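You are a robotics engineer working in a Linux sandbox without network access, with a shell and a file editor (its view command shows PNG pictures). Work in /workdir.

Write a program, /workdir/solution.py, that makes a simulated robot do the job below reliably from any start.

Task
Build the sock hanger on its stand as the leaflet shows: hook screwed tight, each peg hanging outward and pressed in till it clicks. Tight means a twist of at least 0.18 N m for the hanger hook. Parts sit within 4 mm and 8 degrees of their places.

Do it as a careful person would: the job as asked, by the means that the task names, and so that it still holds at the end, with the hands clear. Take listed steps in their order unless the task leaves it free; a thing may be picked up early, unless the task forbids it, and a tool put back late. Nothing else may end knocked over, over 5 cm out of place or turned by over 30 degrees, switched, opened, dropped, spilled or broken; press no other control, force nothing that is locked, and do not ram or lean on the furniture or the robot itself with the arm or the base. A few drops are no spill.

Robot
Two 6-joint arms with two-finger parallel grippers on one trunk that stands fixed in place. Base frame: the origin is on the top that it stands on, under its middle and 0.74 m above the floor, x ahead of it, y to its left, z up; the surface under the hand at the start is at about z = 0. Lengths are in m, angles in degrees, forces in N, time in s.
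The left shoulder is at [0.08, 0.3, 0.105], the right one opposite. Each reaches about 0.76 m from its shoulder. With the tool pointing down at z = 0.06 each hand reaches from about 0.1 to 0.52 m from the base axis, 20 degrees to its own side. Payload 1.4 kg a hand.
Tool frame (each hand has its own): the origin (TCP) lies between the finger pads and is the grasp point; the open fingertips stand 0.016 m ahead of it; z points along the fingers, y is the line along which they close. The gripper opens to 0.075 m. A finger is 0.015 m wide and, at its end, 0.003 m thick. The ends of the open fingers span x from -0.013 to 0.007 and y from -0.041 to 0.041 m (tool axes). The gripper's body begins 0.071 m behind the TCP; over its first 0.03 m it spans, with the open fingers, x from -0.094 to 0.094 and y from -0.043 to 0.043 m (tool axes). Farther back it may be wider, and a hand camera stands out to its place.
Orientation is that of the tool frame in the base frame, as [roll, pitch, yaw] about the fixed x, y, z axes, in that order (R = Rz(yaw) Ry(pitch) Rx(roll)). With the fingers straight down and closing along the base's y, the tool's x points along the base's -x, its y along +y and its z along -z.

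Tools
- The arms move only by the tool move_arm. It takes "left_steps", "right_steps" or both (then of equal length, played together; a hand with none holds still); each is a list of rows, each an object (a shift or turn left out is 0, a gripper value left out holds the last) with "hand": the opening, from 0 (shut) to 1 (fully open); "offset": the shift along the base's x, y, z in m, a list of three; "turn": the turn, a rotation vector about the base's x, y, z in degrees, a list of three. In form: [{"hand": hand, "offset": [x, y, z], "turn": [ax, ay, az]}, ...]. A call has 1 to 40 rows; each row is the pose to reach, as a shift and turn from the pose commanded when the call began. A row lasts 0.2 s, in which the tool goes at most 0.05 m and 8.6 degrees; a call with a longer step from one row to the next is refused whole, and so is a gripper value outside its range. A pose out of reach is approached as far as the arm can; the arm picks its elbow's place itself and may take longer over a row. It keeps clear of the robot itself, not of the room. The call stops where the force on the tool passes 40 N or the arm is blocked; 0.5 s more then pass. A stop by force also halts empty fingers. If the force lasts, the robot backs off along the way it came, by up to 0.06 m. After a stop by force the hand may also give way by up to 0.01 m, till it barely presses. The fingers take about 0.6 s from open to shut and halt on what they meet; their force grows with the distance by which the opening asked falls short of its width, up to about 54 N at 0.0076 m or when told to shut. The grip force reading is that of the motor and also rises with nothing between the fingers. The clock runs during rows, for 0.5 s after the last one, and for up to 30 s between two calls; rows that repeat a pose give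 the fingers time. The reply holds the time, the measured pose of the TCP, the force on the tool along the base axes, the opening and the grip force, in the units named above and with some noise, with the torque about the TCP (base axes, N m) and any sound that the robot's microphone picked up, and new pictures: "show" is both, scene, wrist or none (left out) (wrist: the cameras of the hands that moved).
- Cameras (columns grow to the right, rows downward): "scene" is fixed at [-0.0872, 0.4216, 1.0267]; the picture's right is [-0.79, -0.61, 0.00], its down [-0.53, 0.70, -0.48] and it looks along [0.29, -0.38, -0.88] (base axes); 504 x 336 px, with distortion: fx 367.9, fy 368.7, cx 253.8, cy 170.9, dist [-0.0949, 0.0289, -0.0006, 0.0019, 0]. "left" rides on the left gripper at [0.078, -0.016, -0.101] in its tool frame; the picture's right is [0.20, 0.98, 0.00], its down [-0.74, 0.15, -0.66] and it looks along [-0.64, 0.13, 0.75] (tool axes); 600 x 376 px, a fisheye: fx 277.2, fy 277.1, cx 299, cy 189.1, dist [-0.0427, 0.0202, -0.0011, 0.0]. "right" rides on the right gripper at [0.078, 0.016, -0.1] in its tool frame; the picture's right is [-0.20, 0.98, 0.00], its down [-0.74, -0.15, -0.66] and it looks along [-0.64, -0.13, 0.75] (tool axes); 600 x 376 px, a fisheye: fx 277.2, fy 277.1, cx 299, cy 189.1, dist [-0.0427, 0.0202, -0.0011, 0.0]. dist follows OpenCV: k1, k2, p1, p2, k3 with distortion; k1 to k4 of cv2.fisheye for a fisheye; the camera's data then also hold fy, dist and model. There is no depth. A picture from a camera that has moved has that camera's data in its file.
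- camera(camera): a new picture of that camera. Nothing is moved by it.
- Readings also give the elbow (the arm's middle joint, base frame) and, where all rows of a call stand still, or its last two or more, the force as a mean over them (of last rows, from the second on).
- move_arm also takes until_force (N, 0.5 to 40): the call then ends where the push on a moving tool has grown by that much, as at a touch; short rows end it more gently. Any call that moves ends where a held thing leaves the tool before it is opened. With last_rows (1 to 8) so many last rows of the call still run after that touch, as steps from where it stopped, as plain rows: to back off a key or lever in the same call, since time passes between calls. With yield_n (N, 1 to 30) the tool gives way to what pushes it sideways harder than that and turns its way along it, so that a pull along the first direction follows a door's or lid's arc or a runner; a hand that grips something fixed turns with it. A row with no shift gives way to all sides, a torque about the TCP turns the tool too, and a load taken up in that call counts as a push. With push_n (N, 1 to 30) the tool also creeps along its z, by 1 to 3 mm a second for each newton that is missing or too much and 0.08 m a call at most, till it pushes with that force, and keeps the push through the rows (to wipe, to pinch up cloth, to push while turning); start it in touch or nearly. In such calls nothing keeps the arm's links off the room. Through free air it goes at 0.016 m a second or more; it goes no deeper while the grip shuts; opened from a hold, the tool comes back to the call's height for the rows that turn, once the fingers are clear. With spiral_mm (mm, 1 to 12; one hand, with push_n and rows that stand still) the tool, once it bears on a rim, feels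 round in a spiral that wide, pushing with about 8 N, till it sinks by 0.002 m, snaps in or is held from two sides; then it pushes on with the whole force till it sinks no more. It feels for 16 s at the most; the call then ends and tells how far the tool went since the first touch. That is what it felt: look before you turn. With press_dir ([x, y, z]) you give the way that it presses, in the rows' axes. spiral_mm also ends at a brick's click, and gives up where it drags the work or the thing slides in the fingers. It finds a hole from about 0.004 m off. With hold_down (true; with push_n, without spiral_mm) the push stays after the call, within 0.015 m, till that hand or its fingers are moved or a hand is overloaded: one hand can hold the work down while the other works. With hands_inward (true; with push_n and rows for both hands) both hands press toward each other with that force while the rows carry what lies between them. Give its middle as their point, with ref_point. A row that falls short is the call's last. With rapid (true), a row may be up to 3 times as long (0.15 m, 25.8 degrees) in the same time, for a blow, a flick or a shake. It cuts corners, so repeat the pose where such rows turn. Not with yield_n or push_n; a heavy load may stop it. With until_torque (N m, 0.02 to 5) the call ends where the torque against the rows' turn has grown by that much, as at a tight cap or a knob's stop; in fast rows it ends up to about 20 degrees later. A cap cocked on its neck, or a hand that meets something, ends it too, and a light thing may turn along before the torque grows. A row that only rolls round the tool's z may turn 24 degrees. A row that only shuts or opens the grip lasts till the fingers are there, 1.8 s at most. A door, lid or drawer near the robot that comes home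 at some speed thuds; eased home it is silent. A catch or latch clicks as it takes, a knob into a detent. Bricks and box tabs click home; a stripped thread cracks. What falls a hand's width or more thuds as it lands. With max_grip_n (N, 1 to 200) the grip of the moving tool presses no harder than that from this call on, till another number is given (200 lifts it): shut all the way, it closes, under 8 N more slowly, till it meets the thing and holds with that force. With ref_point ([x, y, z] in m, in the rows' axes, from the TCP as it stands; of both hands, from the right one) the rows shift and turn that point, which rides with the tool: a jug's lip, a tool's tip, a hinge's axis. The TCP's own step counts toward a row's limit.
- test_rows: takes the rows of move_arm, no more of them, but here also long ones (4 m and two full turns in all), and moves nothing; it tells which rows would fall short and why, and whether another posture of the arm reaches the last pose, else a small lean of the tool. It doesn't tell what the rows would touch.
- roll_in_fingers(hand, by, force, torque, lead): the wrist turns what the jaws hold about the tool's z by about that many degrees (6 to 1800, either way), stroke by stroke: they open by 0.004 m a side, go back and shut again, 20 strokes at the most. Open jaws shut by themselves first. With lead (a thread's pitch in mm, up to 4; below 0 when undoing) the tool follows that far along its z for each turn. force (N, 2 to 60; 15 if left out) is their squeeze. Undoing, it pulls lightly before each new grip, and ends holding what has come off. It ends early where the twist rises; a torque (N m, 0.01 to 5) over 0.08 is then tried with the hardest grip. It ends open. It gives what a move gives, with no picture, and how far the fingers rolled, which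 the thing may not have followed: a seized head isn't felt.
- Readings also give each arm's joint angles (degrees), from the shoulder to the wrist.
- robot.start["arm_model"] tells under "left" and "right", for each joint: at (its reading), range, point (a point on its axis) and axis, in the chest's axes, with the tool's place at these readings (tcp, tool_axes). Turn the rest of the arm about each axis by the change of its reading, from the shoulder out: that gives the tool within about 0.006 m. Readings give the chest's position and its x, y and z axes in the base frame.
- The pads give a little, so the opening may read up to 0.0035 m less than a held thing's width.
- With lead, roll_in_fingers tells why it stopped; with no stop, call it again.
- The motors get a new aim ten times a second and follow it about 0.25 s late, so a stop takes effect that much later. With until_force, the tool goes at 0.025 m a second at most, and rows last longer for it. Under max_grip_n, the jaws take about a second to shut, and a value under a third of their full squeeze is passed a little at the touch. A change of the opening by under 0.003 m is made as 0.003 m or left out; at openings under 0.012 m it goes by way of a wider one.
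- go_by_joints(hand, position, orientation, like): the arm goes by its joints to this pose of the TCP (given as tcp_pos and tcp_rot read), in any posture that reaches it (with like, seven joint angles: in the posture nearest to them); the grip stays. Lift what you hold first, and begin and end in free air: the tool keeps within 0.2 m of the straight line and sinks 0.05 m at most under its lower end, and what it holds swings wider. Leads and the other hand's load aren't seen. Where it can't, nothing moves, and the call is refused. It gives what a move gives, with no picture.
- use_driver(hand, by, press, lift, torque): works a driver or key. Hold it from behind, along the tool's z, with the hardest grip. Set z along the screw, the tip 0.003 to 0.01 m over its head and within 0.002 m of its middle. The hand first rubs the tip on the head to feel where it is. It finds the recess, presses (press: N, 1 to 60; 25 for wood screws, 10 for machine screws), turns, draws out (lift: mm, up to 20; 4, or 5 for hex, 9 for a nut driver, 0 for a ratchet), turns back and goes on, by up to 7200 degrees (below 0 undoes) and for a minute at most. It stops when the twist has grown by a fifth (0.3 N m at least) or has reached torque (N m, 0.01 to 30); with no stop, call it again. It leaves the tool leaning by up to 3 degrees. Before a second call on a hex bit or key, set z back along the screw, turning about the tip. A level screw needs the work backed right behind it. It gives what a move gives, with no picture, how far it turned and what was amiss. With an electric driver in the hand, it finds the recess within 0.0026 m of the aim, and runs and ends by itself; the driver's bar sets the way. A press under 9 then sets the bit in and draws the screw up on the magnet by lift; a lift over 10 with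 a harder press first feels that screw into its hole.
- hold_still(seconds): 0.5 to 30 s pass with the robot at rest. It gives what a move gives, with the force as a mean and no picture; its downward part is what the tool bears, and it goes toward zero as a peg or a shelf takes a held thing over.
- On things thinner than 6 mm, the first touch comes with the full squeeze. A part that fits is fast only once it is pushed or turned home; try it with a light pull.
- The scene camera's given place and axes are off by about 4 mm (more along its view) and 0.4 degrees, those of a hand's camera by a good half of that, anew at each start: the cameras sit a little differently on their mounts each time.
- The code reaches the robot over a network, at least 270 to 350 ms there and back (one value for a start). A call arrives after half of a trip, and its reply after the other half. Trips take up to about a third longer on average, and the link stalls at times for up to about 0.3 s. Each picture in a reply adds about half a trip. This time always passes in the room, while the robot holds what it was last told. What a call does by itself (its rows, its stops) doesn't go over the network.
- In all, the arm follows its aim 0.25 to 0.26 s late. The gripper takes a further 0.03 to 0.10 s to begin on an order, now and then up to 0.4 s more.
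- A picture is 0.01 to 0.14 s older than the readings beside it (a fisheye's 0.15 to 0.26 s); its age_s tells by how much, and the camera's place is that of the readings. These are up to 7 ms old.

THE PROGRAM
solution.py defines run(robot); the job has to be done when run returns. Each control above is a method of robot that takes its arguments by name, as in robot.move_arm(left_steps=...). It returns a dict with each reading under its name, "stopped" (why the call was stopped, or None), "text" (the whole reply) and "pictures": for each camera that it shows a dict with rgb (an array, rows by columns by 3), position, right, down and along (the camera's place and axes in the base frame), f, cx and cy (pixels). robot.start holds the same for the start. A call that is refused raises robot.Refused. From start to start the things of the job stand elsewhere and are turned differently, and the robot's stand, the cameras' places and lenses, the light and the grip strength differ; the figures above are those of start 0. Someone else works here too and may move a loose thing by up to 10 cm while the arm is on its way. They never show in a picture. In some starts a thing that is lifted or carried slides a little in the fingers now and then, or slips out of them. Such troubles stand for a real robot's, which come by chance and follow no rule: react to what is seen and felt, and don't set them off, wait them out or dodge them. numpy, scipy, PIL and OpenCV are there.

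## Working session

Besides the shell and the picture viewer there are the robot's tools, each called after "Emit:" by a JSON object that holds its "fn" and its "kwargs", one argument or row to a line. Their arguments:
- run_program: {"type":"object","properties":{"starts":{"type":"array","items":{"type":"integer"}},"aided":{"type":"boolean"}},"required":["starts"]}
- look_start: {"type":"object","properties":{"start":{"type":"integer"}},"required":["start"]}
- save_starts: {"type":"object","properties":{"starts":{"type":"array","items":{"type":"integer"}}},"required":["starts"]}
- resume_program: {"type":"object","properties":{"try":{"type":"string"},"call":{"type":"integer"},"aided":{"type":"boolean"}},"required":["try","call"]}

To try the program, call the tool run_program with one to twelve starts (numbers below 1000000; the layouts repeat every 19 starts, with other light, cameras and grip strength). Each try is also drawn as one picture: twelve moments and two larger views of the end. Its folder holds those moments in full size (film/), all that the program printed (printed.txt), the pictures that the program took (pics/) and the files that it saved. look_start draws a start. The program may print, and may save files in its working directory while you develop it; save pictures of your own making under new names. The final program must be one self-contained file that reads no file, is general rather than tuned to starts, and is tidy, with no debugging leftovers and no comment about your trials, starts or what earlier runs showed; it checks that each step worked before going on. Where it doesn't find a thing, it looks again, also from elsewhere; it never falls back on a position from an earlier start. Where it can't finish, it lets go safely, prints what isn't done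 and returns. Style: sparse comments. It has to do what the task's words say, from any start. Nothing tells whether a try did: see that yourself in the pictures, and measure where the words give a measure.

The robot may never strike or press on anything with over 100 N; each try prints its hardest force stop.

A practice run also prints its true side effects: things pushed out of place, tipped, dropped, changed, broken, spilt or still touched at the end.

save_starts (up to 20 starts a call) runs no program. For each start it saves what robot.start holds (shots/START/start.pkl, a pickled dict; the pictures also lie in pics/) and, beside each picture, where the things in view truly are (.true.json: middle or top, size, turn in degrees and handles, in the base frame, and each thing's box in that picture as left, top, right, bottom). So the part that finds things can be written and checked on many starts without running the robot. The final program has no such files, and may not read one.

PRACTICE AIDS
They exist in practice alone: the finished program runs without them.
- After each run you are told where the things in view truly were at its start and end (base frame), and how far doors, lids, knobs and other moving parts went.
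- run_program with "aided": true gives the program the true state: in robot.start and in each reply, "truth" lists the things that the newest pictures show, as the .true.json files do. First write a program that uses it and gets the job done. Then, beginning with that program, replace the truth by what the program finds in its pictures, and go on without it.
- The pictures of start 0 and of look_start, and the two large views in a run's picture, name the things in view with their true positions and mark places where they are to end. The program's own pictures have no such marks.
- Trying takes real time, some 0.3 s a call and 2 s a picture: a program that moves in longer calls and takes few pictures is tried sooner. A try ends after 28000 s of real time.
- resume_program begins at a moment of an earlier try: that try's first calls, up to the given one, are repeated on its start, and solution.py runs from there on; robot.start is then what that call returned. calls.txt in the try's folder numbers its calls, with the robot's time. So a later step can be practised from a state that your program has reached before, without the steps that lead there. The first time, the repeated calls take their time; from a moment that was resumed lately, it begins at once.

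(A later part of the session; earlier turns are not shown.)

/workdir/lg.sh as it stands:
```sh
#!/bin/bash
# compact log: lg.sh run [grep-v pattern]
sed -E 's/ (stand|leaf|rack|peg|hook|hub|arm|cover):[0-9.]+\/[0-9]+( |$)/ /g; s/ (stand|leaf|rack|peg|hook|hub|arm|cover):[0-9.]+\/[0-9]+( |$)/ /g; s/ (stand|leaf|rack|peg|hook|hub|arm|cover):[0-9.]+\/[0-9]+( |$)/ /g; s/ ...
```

View /tmp/m2.png

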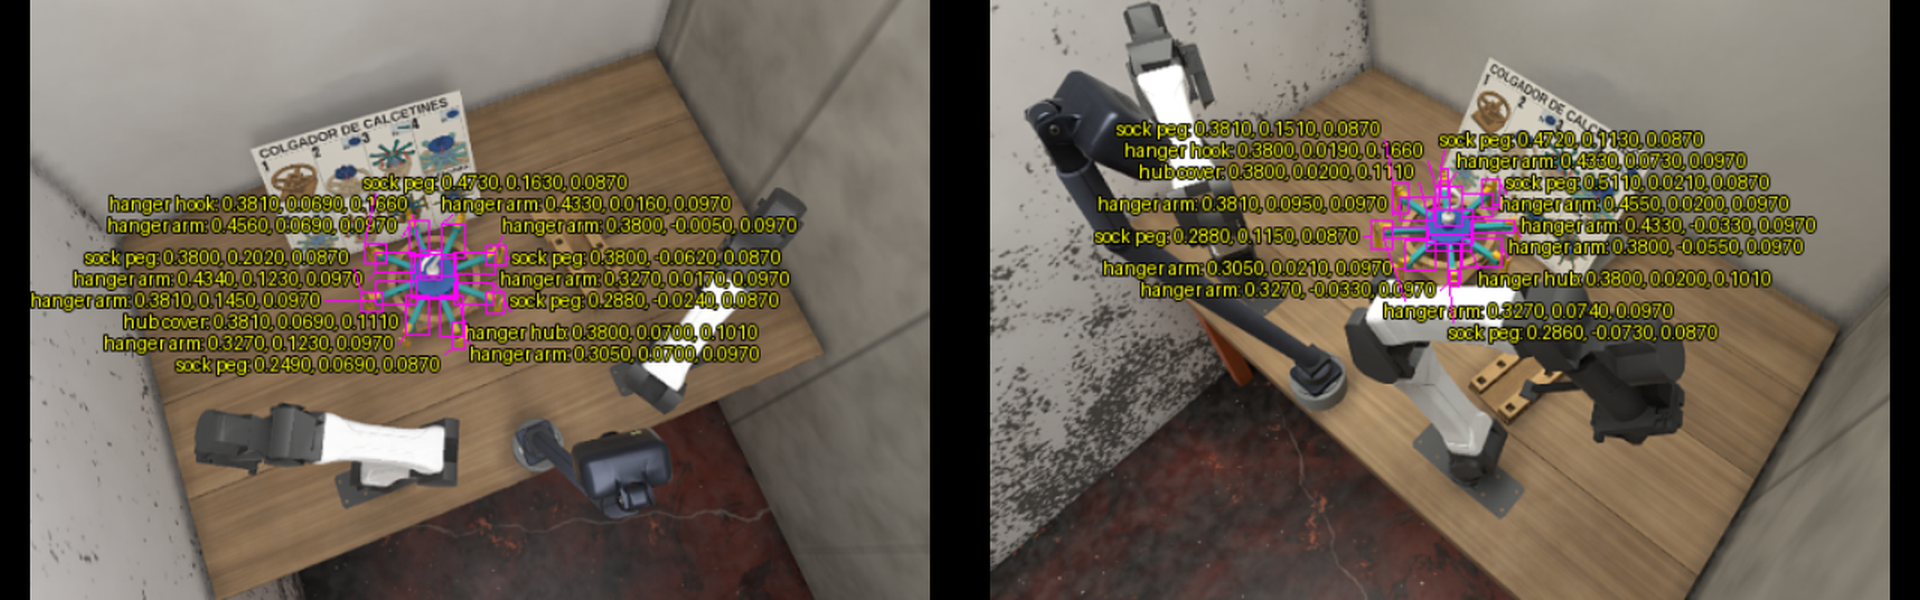

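```bash
cd /workdir && ./lg.sh 033_start7934 | sed -n '/^\[579\]/,/^\[592\]/p' | cut -c1-220; ./lg.sh 032_start8940 | sed -n '/^\[588\]/,/^\[600\]/p' | cut -c1-220; grep -n "def bear" -A32 src/g_hand.py; ./lg.sh 033_start7934 | sed -n '/^\[474\] PLAN/,/^\[490\] CHECK/p' | cut -c1-200
```

```text
[579] look right eye [-0. -0.2 0.1 0.1 0. -0.1] hub:0.71/114 arm:0.82/161 0.4s
[579] PRESSED 4 True
[580] look right eye [ 0.2 -0.7 -0.3 -0.1 0.1 -0.1] cover:0.85/81 0.4s
[580] HOME? peg 5 [ 1.1 0.4 2. 0. -0.4 -2.3] True
[583] bear right miss [0.1 0.4 1.7] rot [ 0. -0.2 -0.1] F [3.1 1.2 2. ]
[584] bear right miss [ 0.2 -1.3 0.2] rot [ 0.3 0.2 -0.4] F [-0.4 -0.5 2.3]
[585] bear right miss [-0.1 -1.9 -0.8] rot [ 0.4 0.4 -0.4] F [1.9 0.7 7.5]
[586] bear right miss [-0.1 -2.4 -2.1] rot [ 0.6 1. -0.2] F [-1.9 -0.3 10.3]
[587] bear right miss [-0.6 -2.1 -2.7] rot [ 0.7 0.9 -0.1] F [ 0.7 0.4 14. ]
[588] move_arm stopped: stopped in row 11 (right hand): the arm was blocked (hand on something outside); the commanded pose is now the measured one ['heard: snap', 'stops
[588] bear right miss [4.3 2.7 2. ] rot [ 1. -0.4 -0.6] F [1.9 0.8 0.9]
[589] move_arm stopped: None ['stops so far: 1']
[590] move_arm stopped: None ['stops so far: 1']
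[591] move_arm stopped: None ['stops so far: 1']
[592] move_arm stopped: None ['stops so far: 1']
[588] look right eye [-0.1 -0. -0.3 0.1 0. -0.1] arm:0.00/1 arm:0.97/49 0.4s
[588] PRESSED 5 True
[589] look right eye [ 1. 0. 0.1 -0.1 0.1 -0.2] arm:0.68/144 0.3s
[589] HOME? peg 6 [ 0.6 -0.7 2.5 -0.2 -0.1 -2.1] True
[591] bear right miss [1.1 0.9 0.2] rot [ 0.1 -0.3 -0.2] F [-2.1 -1. -0.4]
[592] bear right miss [ 1.1 -0.5 -1. ] rot [ 0.1 -0. -0.3] F [-9.7 -5.6 -0.2]
[593] bear right miss [ 0.9 -1.1 -1.9] rot [ 0.3 -0.1 -0.6] F [0.8 0.6 8.3]
[594] bear right miss [-0.1 -0.7 -3.2] rot [ 0.3 0.1 -0.4] F [ 5.3 3.6 13.5]
[595] bear right miss [-0.5 -1.3 -4.4] rot [ 0.3 0.2 -0.3] F [ 0.9 0. 14. ]
[596] move_arm stopped: stopped in row 11 (right hand): the arm was blocked (hand on something outside); the commanded pose is now the measured one ['heard: snap', 'stops
[596] bear right miss [4.1 4.2 0.3] rot [ 0.2 -1.7 -0.5] F [2.4 1.2 1.8]
[597] move_arm stopped: None ['stops so far: 1']
[598] move_arm stopped: None ['stops so far: 1']
[599] move_arm stopped: None ['stops so far: 1']
[600] move_arm stopped: None ['stops so far: 1']
240:    def bear(self, T, force):
241-        """From a touch at T, pushes down harder step by step till something snaps in or gives way.
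242-        Tells whether it came to the full force."""
243-        snaps, lead = self.snaps, np.zeros(3)
244-        most = 0.088 / self.give(self.q, 1.0)  # an arm that rests farther from its aim counts as blocked
245-        for load in sorted({load if load > SNAP else min(load, most) for load in np.linspace(0, force, round(force / 4) + 1)}):
246-            read = self.command(pose(lead) @ T)
247-            q = self.chain.solve(read)
248-            if q is None or self.chain.room(self.loaded(q, load)) < 0:
249-                return False
250-            goal = self.chain.tool(self.loaded(q, load)) @ inv(self.chain.tool(q)) @ read
251-            self.insist(self.send(self.steps(goal, 0.006, 2 * DEG)))
252-            miss = self.miss(T, TIP)
253-            if self.snaps > snaps or norm(miss / (5.5, 5.5, 13)) > MM:
254-                return False
255-            lead = np.r_[lead[:2] - 0.6 * miss[:2], miss[2]]
256-        return True
257-
258-    def relax(self):
259-        self.send(self.steps(self.read, 0.02, 4 * DEG))
260-
261-    def miss(self, T, point=(0, 0, 0)):
262-        return apply(self.T, point) - apply(T, point)
263-
264-    def settle(self, T, within, point=(0, 0, 0), tries=5):
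265-        """Goes on correcting till a point that rides with the tool is within so many millimetres."""
266-        for _ in range(tries):
267-            if norm(self.miss(T, point) / within) < MM and norm(between(self.T, T)[3:]) < 0.9 * DEG:
268-                return
269-            self.go(T)
270-        if norm(self.miss(T, point)) > 0.007 or norm(between(self.T, T)[3:]) > 5 * DEG:
271-            raise Trouble(f"the {self.name} hand does not get to its place")
272-
[474] PLAN peg [ 184.4 -278.8 42.2] right [0, 0, 0]/90/5 slot 2 
[476] look right eye [ 0.2 -0.1 0.1 -0.1 -0.1 0.1] peg:0.69/304 0.3s
[478] look right eye [ 0.3 0.2 0.2 0. -0. -0.1] peg:0.70/304[-0.3 -0.4 -0. -0. 0. -0.2] 0.3s
[480] took peg [-0.3 0. 0.2 -0. -0.2 0. ] open 18.4
[482] look right eye [-0.3 -0.1 -0.2 -0. -0.3 0.1] peg:0.71/156 arm:0.94/36 *peg:0.64/316[ 0.3 -0.1 0.1 -0.2 0.2 0. ] 0.5s
[482] part off [ 0.1 -0.5 24.9 -0.2 0.2 0.1] tip 24.9 F [-1.2 -1.5 -0.7] M [0.05 0.04 0.01] lag [ 1.1 -0. 0.4]
[483] look right eye [ 0.1 -0.1 0.3 0.1 0. -0. ] hub:0.67/105 arm:0.72/94 *peg:0.65/315[ 0.2 -0.1 -0. -0.2 0.3 0.1] 0.5s
[483] part off [-0.3 -1.5 19.6 -0.2 0.1 -0. ] tip 19.0 F [0.4 0.3 1. ] M [0.02 0.02 0. ] lag [ 0.8 0.1 -1.2]
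[486] look right eye [ 0.6 -0.4 -0.2 -0. 0. -0.1] hub:0.73/104 arm:0.80/117 *peg:0.66/306[ 0.3 -0.1 0. -0.2 0.3 0. ] 0.5s
[486] part off [ 0.1 -0.5 6.4 0. -0. 0.5] tip 5.8 F [ 2. 1.3 -0.6] M [-0.03 0.08 0. ] lag [0.7 1.1 1.2]
[487] look right eye [ 0.2 0. -0.1 -0. -0. -0.1] hub:0.70/103 arm:0.76/123 *peg:0.66/304[ 0.3 -0.1 -0. -0.3 0.4 0. ] 0.5s
[487] part off [-0.1 -0.2 2.6 -0.1 0. 0.4] tip 2.0 F [1.4 1.2 1.5] M [-0.08 -0.01 -0.03] lag [ 0.6 0.7 -1. ]
[490] look right eye [-0.5 0.4 0.1 -0. -0.1 0.1] peg:0.68/67 arm:0.96/35 peg:0.72/344[-0.2 -0.9 0.1 0.2 -0.3 -1. ] 0.6s
[490] released peg [296.6 -59.5 107. ] yaw -137.4 tilt 0.3
[490] HOME? peg 2 [-0.1 -0.5 2.8 0. -0.3 -3.6] True
[490] CHECKPOINT pressing peg(s) in real 2866s sim 1297.8
```

Emit:
{"fn": "run_program", "kwargs": {
  "starts": [5201,9154]
}}

```text
start 5201: the program ran to its end; ended at 1907 s after 700 calls; force stops 0; side effects: none; picture: runs/034_start5201/film.png
truly, at the start (base frame, m): hanger hub middle [0.247, -0.477, 0.031], turned -74.0 degrees; hub cover middle [0.489, -0.449, 0.009], turned -98.0 degrees; hanger arm middle [0.198, 0.186, 0.008], turned -86.0 degrees; hanger arm middle [0.331, 0.232, 0.008], turned -79.0 degrees; hanger arm middle [0.381, 0.191, 0.008], turned -97.0 degrees; hanger arm middle [0.431, 0.224, 0.008], turned -94.0 degrees; hanger arm middle [0.189, 0.334, 0.008], turned -110.0 degrees; hanger arm middle [0.26, 0.317, 0.008], turned -73.0 degrees; hanger arm middle [0.377, 0.421, 0.008], turned -111.0 degrees; hanger arm middle [0.46, 0.369, 0.008], turned -77.0 degrees; hanger hook middle [0.543, -0.295, 0.054], turned -89.0 degrees; sock peg middle [0.312, -0.254, 0.042], turned -89.0 degrees; sock peg middle [0.362, -0.253, 0.042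], turned -89.0 degrees; sock peg middle [0.412, -0.252, 0.042], turned -89.0 degrees; sock peg middle [0.462, -0.251, 0.042], turned -89.0 degrees; sock peg middle [0.313, -0.326, 0.042], turned -89.0 degrees
truly, at the end (base frame, m): hanger hub middle [0.38, 0.02, 0.101], turned -1.0 degrees; hub cover middle [0.381, 0.02, 0.111], turned -49.0 degrees; hanger arm middle [0.326, -0.032, 0.097], turned -135.0 degrees; hanger arm middle [0.433, 0.073, 0.097], turned 46.0 degrees; hanger arm middle [0.38, -0.055, 0.097], turned -89.0 degrees; hanger arm middle [0.433, -0.034, 0.097], turned -44.0 degrees; hanger arm middle [0.327, 0.073, 0.097], turned 136.0 degrees; hanger arm middle [0.455, 0.02, 0.097], turned 2.0 degrees; hanger arm middle [0.381, 0.095, 0.097], turned 91.0 degrees; hanger arm middle [0.305, 0.02, 0.097], turned -179.0 degrees; hanger hook middle [0.38, 0.019, 0.166], turned -73.0 degrees; sock peg middle [0.38, -0.112, 0.087], turned -91.0 degrees; sock peg middle [0.286, -0.072, 0.087], turned -137.0 degrees; sock peg middle [0.473, 0.113, 0.087], turned 46.0 degrees; sock peg middle [0.512, 0.022, 0.087], turned 2.0 degrees; sock peg middle [0.38, 0.151, 0.087], turned 91.0 degrees
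25 hook:0.76/187 peg:0.73/251 peg:0.74/50 peg:0.77/136 peg:0.59/180 peg:0.63/7 peg:0.76/339 peg:0.96/39 cover:0.76/202 hub:0.70/101 arm:0.36/8 arm:0.84/140 arm:0.81/155 arm:0.92/122 arm:0.97/84 arm:0.93/141 arm:0.79/138 arm:0.91/151 0.5s
[688] PRESSED 1 True
[691] CHECKPOINT straightening the hanger real 3819s sim 1879.4
[691] SKEW 1.81 Mz -0.02
[692] look right eye [-0.3 -0.1  0.1  0.  -0.   0. ] stand:0.82/121 leaf:0.64/154 rack:0.50/21 peg:0.70/270 peg:0.49/258 peg:0.66/115 peg:0.69/241 peg:0.49/287 cover:0.78/117 arm:0.77/147 arm:0.79/147 arm:0.80/157 arm:0.82/119 arm:0.63/108 hook:0.62/185 0.6s
[694] STROKE [0, 8, 55]/90/50 z 0.8
[695] look right eye [ 0.1  0.2  0.1 -0.   0.   0. ] stand:0.79/138 leaf:0.70/148 rack:0.87/57 hook:0.60/166 peg:0.70/313 peg:0.58/263 peg:0.78/47 peg:0.75/248 peg:0.46/278 cover:0.73/127 hub:0.88/9 arm:0.75/146 arm:0.82/146 arm:0.82/160 arm:0.81/133 arm:0.65/47 0.4s
[695] SKEW 1.87 Mz 0.01
[695] SKEW 1.87 Mz 0.01
[696] look right eye [-0.1 -0.2 -0.1 -0.   0.  -0. ] stand:0.79/140 leaf:0.68/151 rack:0.76/78 hook:0.63/166 peg:0.70/313 peg:0.58/261 peg:0.78/47 peg:0.74/250 peg:0.50/278 cover:0.75/127 hub:0.88/9 arm:0.77/146 arm:0.81/146 arm:0.82/160 arm:0.81/131 arm:0.62/47 0.4s
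[696] SKEW 0.15 Mz 0.06
[696] SKEW 0.15 Mz 0.06
[696] SKEW 0.15 Mz 0.06
[700] CHECKPOINT end real 3859s sim 1906.7
[700] stand [379.5  18.8   0. ] yaw -0.4 tilt 0.0
[700]    hook 0 [379.3  18.5 120.8] yaw -78.5 tilt 0.8
[700]    peg 4 [ 378.8 -101.3  105.6] yaw -91.1 tilt 0.2
[700]    peg 3 [292.7 -64.6 105.9] yaw -136.9 tilt 0.5
[700]    peg 7 [462.9 102.9 106.4] yaw 44.8 tilt 0.6
[700]    peg 6 [499.2  19.3 105.7] yaw 1.5 tilt 0.5
[700]    peg 0 [379.3 137.9 106.4] yaw 90.1 tilt 0.3
[700]    peg 1 [294.2 103.5 107.1] yaw 134.2 tilt 0.3
[700]    peg 2 [259.   18.9 106.1] yaw -179.6 tilt 0.1
[700]    peg 5 [463.7 -66.8 105.4] yaw -45.5 tilt 0.6
[700]    cover 0 [379.4  18.5 102.2] yaw 62.4 tilt 0.3
[700]    hub 0 [379.   18.5  70. ] yaw 88.7 tilt 0.2
[700]    arm 5 [399.5  -2.6  90.3] yaw -44.7 tilt 2.0
[700]    arm 7 [400.9  38.2  90.1] yaw 45.6 tilt 1.0
[700]    arm 4 [378.9 -10.3  90.1] yaw -89.8 tilt 1.9
[700]    arm 2 [349.5  19.6  90.2] yaw -179.7 tilt 1.0
[700]    arm 0 [380.9  47.8  90.1] yaw 90.2 tilt 2.2
[700]    arm 1 [359.3  40.7  90.2] yaw 135.3 tilt 2.6
[700]    arm 6 [408.5  17.   90. ] yaw 1.4 tilt 0.3
[700]    arm 3 [357.7  -1.6  90.5] yaw -135.3 tilt 1.7
The sock hanger is built: the hook took 0.49 N m, and 8 pegs were heard to click.

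start 9154: the program ran to its end; ended at 903 s after 311 calls; force stops 0; side effects: none; picture: runs/034_start9154/film.png
truly, at the start (base frame, m): hanger hub middle [0.29, -0.438, 0.031], turned -113.0 degrees; hub cover middle [0.446, -0.436, 0.009], turned -108.0 degrees; hanger arm middle [0.21, 0.223, 0.008], turned -105.0 degrees; hanger arm middle [0.303, 0.301, 0.008], turned -90.0 degrees; hanger arm middle [0.362, 0.281, 0.008], turned -90.0 degrees; hanger arm middle [0.413, 0.22, 0.008], turned -80.0 degrees; hanger arm middle [0.246, 0.444, 0.008], turned -67.0 degrees; hanger arm middle [0.329, 0.474, 0.008], turned -97.0 degrees; hanger arm middle [0.383, 0.456, 0.008], turned -95.0 degrees; hanger arm middle [0.502, 0.445, 0.008], turned -117.0 degrees; hanger hook middle [0.455, -0.295, 0.054], turned -98.0 degrees; sock peg middle [0.234, -0.217, 0.042], turned -98.0 degrees; sock peg middle [0.283, -0.224, 0.042], turned -98.0 degrees; sock peg middle [0.333, -0.232, 0.042], turned -98.0 degrees; sock peg middle [0.382, -0.239, 0.042], turned -98.0 degrees; sock peg middle [0.224, -0.289, 0.042], turned -98.0 degrees
truly, at the end (base frame, m): hanger hub middle [0.38, 0.07, 0.101], turned -2.0 degrees; hub cover middle [0.38, 0.07, 0.111], turned -76.0 degrees; hanger arm middle [0.455, 0.068, 0.098], turned -1.0 degrees; hanger arm middle [0.379, -0.005, 0.098], turned -90.0 degrees; hanger arm middle [0.432, 0.016, 0.098], turned -45.0 degrees; hanger arm middle [0.434, 0.122, 0.098], turned 46.0 degrees; hanger arm middle [0.326, 0.017, 0.098], turned -135.0 degrees; hanger arm middle [0.381, 0.145, 0.098], turned 90.0 degrees; hanger arm middle [0.305, 0.071, 0.098], turned -180.0 degrees; hanger arm middle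 [0.328, 0.124, 0.098], turned 135.0 degrees; hanger hook middle [0.38, 0.07, 0.166], turned -3.0 degrees; sock peg middle [0.234, -0.217, 0.042], turned -98.0 degrees; sock peg middle [0.283, -0.224, 0.042], turned -98.0 degrees; sock peg middle [0.333, -0.232, 0.042], turned -98.0 degrees; sock peg middle [0.382, -0.239, 0.042], turned -98.0 degrees; sock peg middle [0.224, -0.289, 0.042], turned -98.0 degrees
75 arm:0.74/95 arm:0.81/183 arm:0.87/183 arm:0.76/160 arm:0.94/136 0.2s
[304] look left eye [ 0.5 -0.2 -0.3 -0.2 -0.  -0.2] stand:0.78/484 leaf:0.48/114 rack:0.67/487 hub:0.60/96 cover:0.77/218 arm:0.67/134 arm:0.81/170 arm:0.82/153 arm:0.90/168 arm:0.92/180 arm:0.88/177 arm:0.86/184 arm:0.86/173 0.2s
[304]    HOME? hook 0 [ -0.7  -0.2   0.6   1.8   0.4 119.7] True
[304] CHECKPOINT tightening the hook real 1501s sim 854.2
[305] look left eye [ 0.4 -0.1  0.6 -0.   0.1  0.1] stand:0.90/139 leaf:0.62/174 rack:0.95/92 hub:0.88/12 cover:0.81/132 arm:0.84/158 arm:0.77/84 arm:0.92/159 arm:0.89/181 arm:0.87/169 hook:0.38/182 0.4s
Setback: the hook is not where it was.
[308] LOSE hook [381.3  71.4 121.3] yaw -105.3 tilt 1.5
[308] CHECKPOINT placing  hook(s) real 1516s sim 867.5
[309] look left eye [-0.1  0.4  0.  -0.1  0.   0. ] stand:0.84/137 leaf:0.67/188 rack:0.95/65 hub:0.00/22 cover:0.50/125 arm:0.83/161 arm:0.46/167 arm:0.87/66 arm:0.90/166 arm:0.90/170 1.6s
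[309]    ADD hook [381.4  71.8 121.2] yaw -79.4 tilt 1.6 sure 0.14 askew
[310] look left eye [-0.1  0.1 -0.4 -0.1 -0.  -0.2] stand:0.75/502 leaf:0.61/145 rack:0.70/763 hub:0.68/101 cover:0.75/219 arm:0.78/156 arm:0.75/168 arm:0.85/129 arm:0.94/160 arm:0.92/185 arm:0.91/152 arm:0.86/178 arm:0.88/178 0.2s
[310]    ADD hook [576.3 -91.7  14.7] yaw -117.3 tilt 97.2 sure 0.18 
Setback: no way to get the next hook to its place.
Setback: no way to get the next hook to its place.
Setback: no way to get the next hook to its place.
Setback: no way to get the next hook to its place.
Setback: no way to get the next hook to its place.
Setback: no way to get the next hook to its place.
Setback: no way to get the next hook to its place.
Setback: no way to get the next hook to its place.
[311] CHECKPOINT end real 1578s sim 902.7
[311] stand [381.1  72.1   0. ] yaw 0.3 tilt 0.0
[311]    hub 0 [380.6  72.2  70.6] yaw 134.6 tilt 0.1
[311]    cover 0 [380.4  72.4 102.7] yaw 44.5 tilt 0.0
[311]    arm 4 [401.9  49.9  89.7] yaw -44.6 tilt 0.8
[311]    arm 5 [410.5  70.3  89.8] yaw -0.6 tilt 0.1
[311]    arm 3 [380.7  41.9  89.7] yaw -89.5 tilt 1.1
[311]    arm 1 [351.6  73.   90.2] yaw -179.2 tilt 0.1
[311]    arm 7 [382.6 102.   90.1] yaw 90.6 tilt 1.1
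[311]    arm 0 [361.2  93.7  90.4] yaw 135.0 tilt 1.0
[311]    arm 6 [403.4  91.7  90. ] yaw 45.9 tilt 0.5
[311]    arm 2 [359.6  50.8  89.8] yaw -133.9 tilt 1.2
Not done: placing 1 hook(s), tightening the hook, placing 8 peg(s), pressing 8 peg(s) in, straightening the hanger.
```

```bash
cd /workdir; sed -n '/CHECKPOINT placing  *hook/,$p' runs/034_start9154/printed.txt | sed -E 's/ (stand|leaf|rack|arm|hub|cover|peg):[0-9.]+\/[0-9]+//g' | cut -c1-200 | head -230
```

```text
[195] CHECKPOINT placing  hook(s) real 876s sim 498.3
[195] PLAN hook [ 457.8 -292.9   52.7] right [0, 8, 55]/90/40 slot 0 
[196] look right eye [ 1.1  0.2  0.2 -0.   0.1  0.1] hook:0.65/181 0.2s
[198] look right eye [ 0.1 -0.1 -0.1  0.  -0.  -0. ] hook:0.60/190[ 0.2 -0.5 0.  0. -0.  0.4] 0.1s
[201]    took hook [ 0.4 -0.   0.3  0.  -0.2  0. ] open 54.1
[203] look right eye [ 0.4  0.4 -0.2  0.1  0.3  0.3] *hook:0.65/170[ 0.1 0.3 -0.  0. -0.8 -0.1] 0.2s
[203]    part off [-0.4  1.2 24.8  0.7  0.  -0.6] tip 24.8 F [-0.2 -1.1 -0.1] M [ 0.01  0.   -0.03] lag [-0.5 -1.  -0.3]
[204] look right eye [-0.2  0.2 -0.1 -0.1 -0.  -0. ] *hook:0.68/170[ 0.1 0.3 -0.1 -0. -0.7 0.1] 0.2s
[204]    part off [-1.  -0.6 14.  -0.4  0.6 -0.5] tip 14.0 F [-0.1 -0.8 -0.7] M [0.03 0.02 0.01] lag [1.7 0.4 2.2]
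[208] look right eye [-0.   0.1  0.4 -0.1 -0.   0. ] *hook:0.68/170[ 0.1 0.3 -0.1 0. -0.8 0. ] 0.2s
[208]    part off [ 0.6  0.1  8.   0.1 -0.1  0.2] tip 8.0 F [2.6 2.3 3.1] M [-0.07  0.08 -0.04] lag [ 0.8 -0.9  0.5]
[209]    sweep -80 Mz 0.09 open 54.1 F [-2.2 -4.9 -5. ]
[212] look right eye [-0.4 -0.8  0.3  0.2  0.2 -0.3] hook:0.69/191[ 0.7 -0.4 0.9 0.4 -0.7 -0.2] 0.2s
[212]    released hook [380.7  71.8 129. ] yaw -78.6 tilt 1.1
[212]    HOME? hook 0 [  0.   -0.8   8.3   0.9   1.1 146.7] True
[212] CHECKPOINT tightening the hook real 943s sim 534.5
[213] look right eye [-0.3 -0.3 -0.1  0.1  0.  -0.2] hook:0.64/185 0.3s
[214] STROKE [0, 8, 55]/90/50 z 7.6
[215]    sweep -2 Mz 0.08 open 53.5 F [-1.3 -3.1 -0.8]
[216] STROKE [-8, 0, 68]/180/50 z 7.6
[217]    sweep -90 Mz 0.04 open 7.3 F [3.8 6.3 3.5]
[218] STROKE [0, -8, 55]/270/50 z 7.2
[219]    sweep -90 Mz 0.14 open 54.5 F [-3.  -9.8 -5.9]
[220] look right eye [-0.  -0.1 -0.1  0.   0.2  0. ] hook:0.75/149 0.3s
[222] STROKE [8, 0, 68]/0/50 z 7.0
[223]    sweep -90 Mz 0.14 open 7.6 F [-3.5 -9.7 -0.5]
[224] STROKE [0, 8, 55]/90/50 z 6.7
[225]    sweep -90 Mz 0.12 open 54.5 F [-2.9 -9.3 -5.8]
[226] STROKE [-8, 0, 68]/180/50 z 6.3
[227]    sweep -90 Mz 0.1 open 7.6 F [-2.2 -7.9 -6.9]
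[228] look right eye [ 0.2 -0.2 -0.4  0.1  0.1  0.1] hook:0.59/185 0.3s
[230] STROKE [0, -8, 55]/270/50 z 5.8
[231]    sweep -90 Mz 0.03 open 54.5 F [2.6 3.5 0.5]
[232] STROKE [8, 0, 68]/0/50 z 5.5
[233]    sweep -90 Mz 0.1 open 7.9 F [-2.  -8.9 -6.7]
[234] STROKE [0, 8, 55]/90/50 z 5.1
[235]    sweep -90 Mz 0.12 open 54.5 F [-2.2 -9.2 -5. ]
[236] look right eye [ 0.2  0.  -0.1 -0.   0.   0. ] hook:0.74/159 0.3s
[238] STROKE [-8, 0, 68]/180/50 z 5.0
[239]    sweep -91 Mz 0.12 open 7.6 F [-2.6 -6.8  0.3]
[240] STROKE [0, -8, 55]/270/50 z 4.7
[241]    sweep -91 Mz 0.13 open 54.8 F [-1.2 -7.3  0.4]
[242] STROKE [8, 0, 68]/0/50 z 4.3
[243]    sweep -90 Mz 0.07 open 7.6 F [-3.6 -7.2 -4.2]
[244] look right eye [ 0.3 -0.  -0.2 -0.1 -0.1  0. ] hook:0.61/185 0.4s
[246] STROKE [0, 8, 55]/90/50 z 4.0
[247]    sweep -89 Mz 0.1 open 54.5 F [-1.9 -7.5 -5.4]
[248] STROKE [-8, 0, 68]/180/50 z 3.6
[249]    sweep -90 Mz 0.1 open 7.6 F [-2.9 -6.3 -5.6]
[250] STROKE [0, -8, 55]/270/50 z 3.3
[251]    sweep -90 Mz 0.09 open 53.1 F [-2.  -7.4  0.6]
[252] look right eye [-0.  -0.2 -0.3  0.   0.   0.1] hook:0.72/148 0.4s
[254] STROKE [8, 0, 68]/0/50 z 2.9
[255]    sweep -92 Mz 0.12 open 7.6 F [-1.  -5.6 -0.1]
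[256] STROKE [0, 8, 55]/90/50 z 2.5
[257]    sweep -91 Mz 0.12 open 54.5 F [-2.8 -7.9 -0.1]
[258] STROKE [-8, 0, 68]/180/50 z 2.1
[259]    sweep -90 Mz 0.11 open 7.6 F [-2.6 -8.4 -2.1]
[260] look right eye [-0.  -0.1 -0.3  0.  -0.   0.1] hook:0.58/185 0.4s
[261] STROKE [0, -8, 55]/270/50 z 2.1
[262]    sweep -91 Mz 0.11 open 54.5 F [-2.6 -6.4 -2.6]
[263] STROKE [8, 0, 68]/0/50 z 1.7
[264]    sweep -91 Mz 0.17 open 7.6 F [-2.7 -7.9 -6.3]
[265] STROKE [0, 8, 55]/90/50 z 1.4
[266]    sweep -90 Mz 0.12 open 54.5 F [-2.2 -7.9 -0.8]
[267] look right eye [ 0.1  0.  -0.1 -0.   0.   0.1] hook:0.74/158 0.3s
[268] STROKE [-8, 0, 68]/180/50 z 1.0
[269]    sweep -91 Mz 0.0 open 7.6 F [-3.5 -5.4 -0.6]
[270] STROKE [0, -8, 55]/270/50 z 0.6
[271]    sweep -90 Mz 0.12 open 54.5 F [-2.7 -9.3 -4.8]
[272] STROKE [8, 0, 68]/0/50 z 0.3
[273]    sweep -90 Mz 0.17 open 7.6 F [-2.5 -5.5 -4.3]
[274] look right eye [ 0.  -0.1 -0.2  0.  -0.   0.1] hook:0.59/170 0.4s
[276] STROKE [0, 8, 55]/90/50 z 0.4
[277]     move_arm stopped: stopped in row 12 (right hand): the held thing left the tool; the commanded pose is now the measured one ['stopped in row 12 (right hand): the held thing left the tool; the
[277]    sweep -89 Mz 0.01 open 49.8 F [1.  1.6 0.5]
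[278]    sweep -6 Mz 0.14 open 6.9 F [1.3 4.5 4.6]
[280] TIGHTEN False
[281] look right eye [-0.1 -0.1 -0.2  0.1  0.   0.1] hook:0.39/142 0.3s
Setback: the hook is not where it was.
[284] LOSE hook [381.1  71.4 120.6] yaw -92.6 tilt 0.0
[284] CHECKPOINT placing  hook(s) real 1363s sim 758.4
[285] look right eye [ 0.2  0.1 -0.  -0.   0.   0. ] 2.1s
[285]    ADD hook [517.6 195.5  -0.1] yaw -159.5 tilt 0.1 sure 0.17 
[285]    ADD hook [482.  152.1  14.7] yaw 162.2 tilt 97.3 sure 0.14 
[287] look left eye [ 0.3 -0.2 -0.3 -0.1 -0.  -0. ] 0.1s
[288] look left eye [-0.1  0.3 -0.1  0.2 -0.2 -0. ] 0.0s
[289] look left eye [ 0.2 -0.6 -0.8 -0.   0.1 -0.1] 0.2s
[289]    ADD hook [381.3  68.8 119.5] yaw -101.3 tilt 1.9 sure 0.21 askew
[289]    HOME? hook 0 [ -2.1   1.2  -1.1   1.6  -1.6 124.2] True
[289] CHECKPOINT tightening the hook real 1401s sim 785.0
[290] look left eye [ 0.3  0.5  0.9 -0.1  0.1  0.2] hook:0.36/166 0.4s
Setback: the hook is not where it was.
[293] LOSE hook [381.5  68.6 119.6] yaw -101.0 tilt 1.9
[293] CHECKPOINT placing  hook(s) real 1415s sim 798.2
[294] look left eye [-0.   0.1  0.1  0.   0.   0. ] 1.7s
[295] look left eye [-0.5  0.1 -0.6 -0.   0.1 -0.2] 0.2s
[295]    ADD hook [500.8 -10.   14.8] yaw 165.8 tilt 97.3 sure 0.16 
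[296] look left eye [-0.3  0.2  0.8  0.  -0.   0.1] 0.1s
[296]    ADD hook [380.3  72.2 122.7] yaw -106.4 tilt 0.8 sure 0.26 askew
[296]    HOME? hook 0 [  0.9  -0.3   2.1  -0.3   0.9 118.8] True
[296] CHECKPOINT tightening the hook real 1444s sim 813.5
[297] look left eye [ 0.2  0.2  0.2 -0.   0.   0.1] hook:0.41/185 0.4s
Setback: the hook is not where it was.
[300] LOSE hook [380.4  72.1 122.8] yaw -106.3 tilt 0.8
[300] CHECKPOINT placing  hook(s) real 1459s sim 828.4
[301] look left eye [-0.1  0.   0.1  0.   0.  -0. ] 1.9s
[301]    ADD hook [381.3  71.7 121.3] yaw -105.5 tilt 1.5 sure 0.12 askew
[302] look left eye [-0.1  0.1 -0.6 -0.1  0.  -0.2] 0.2s
[303] look left eye [ 0.3  0.2 -1.1 -0.  -0.   0. ] 0.2s
[304] look left eye [ 0.5 -0.2 -0.3 -0.2 -0.  -0.2] 0.2s
[304]    HOME? hook 0 [ -0.7  -0.2   0.6   1.8   0.4 119.7] True
[304] CHECKPOINT tightening the hook real 1501s sim 854.2
[305] look left eye [ 0.4 -0.1  0.6 -0.   0.1  0.1] hook:0.38/182 0.4s
Setback: the hook is not where it was.
[308] LOSE hook [381.3  71.4 121.3] yaw -105.3 tilt 1.5
[308] CHECKPOINT placing  hook(s) real 1516s sim 867.5
[309] look left eye [-0.1  0.4  0.  -0.1  0.   0. ] 1.6s
[309]    ADD hook [381.4  71.8 121.2] yaw -79.4 tilt 1.6 sure 0.14 askew
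[310] look left eye [-0.1  0.1 -0.4 -0.1 -0.  -0.2] 0.2s
[310]    ADD hook [576.3 -91.7  14.7] yaw -117.3 tilt 97.2 sure 0.18 
Setback: no way to get the next hook to its place.
Setback: no way to get the next hook to its place.
Setback: no way to get the next hook to its place.
Setback: no way to get the next hook to its place.
Setback: no way to get the next hook to its place.
Setback: no way to get the next hook to its place.
Setback: no way to get the next hook to its place.
Setback: no way to get the next hook to its place.
[311] CHECKPOINT end real 1578s sim 902.7
[311] stand [381.1  72.1   0. ] yaw 0.3 tilt 0.0
[311]    hub 0 [380.6  72.2  70.6] yaw 134.6 tilt 0.1
[311]    cover 0 [380.4  72.4 102.7] yaw 44.5 tilt 0.0
[311]    arm 4 [401.9  49.9  89.7] yaw -44.6 tilt 0.8
[311]    arm 5 [410.5  70.3  89.8] yaw -0.6 tilt 0.1
[311]    arm 3 [380.7  41.9  89.7] yaw -89.5 tilt 1.1
[311]    arm 1 [351.6  73.   90.2] yaw -179.2 tilt 0.1
[311]    arm 7 [382.6 102.   90.1] yaw 90.6 tilt 1.1
[311]    arm 0 [361.2  93.7  90.4] yaw 135.0 tilt 1.0
[311]    arm 6 [403.4  91.7  90. ] yaw 45.9 tilt 0.5
[311]    arm 2 [359.6  50.8  89.8] yaw -133.9 tilt 1.2
Not done: placing 1 hook(s), tightening the hook, placing 8 peg(s), pressing 8 peg(s) in, straightening the hanger.
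```

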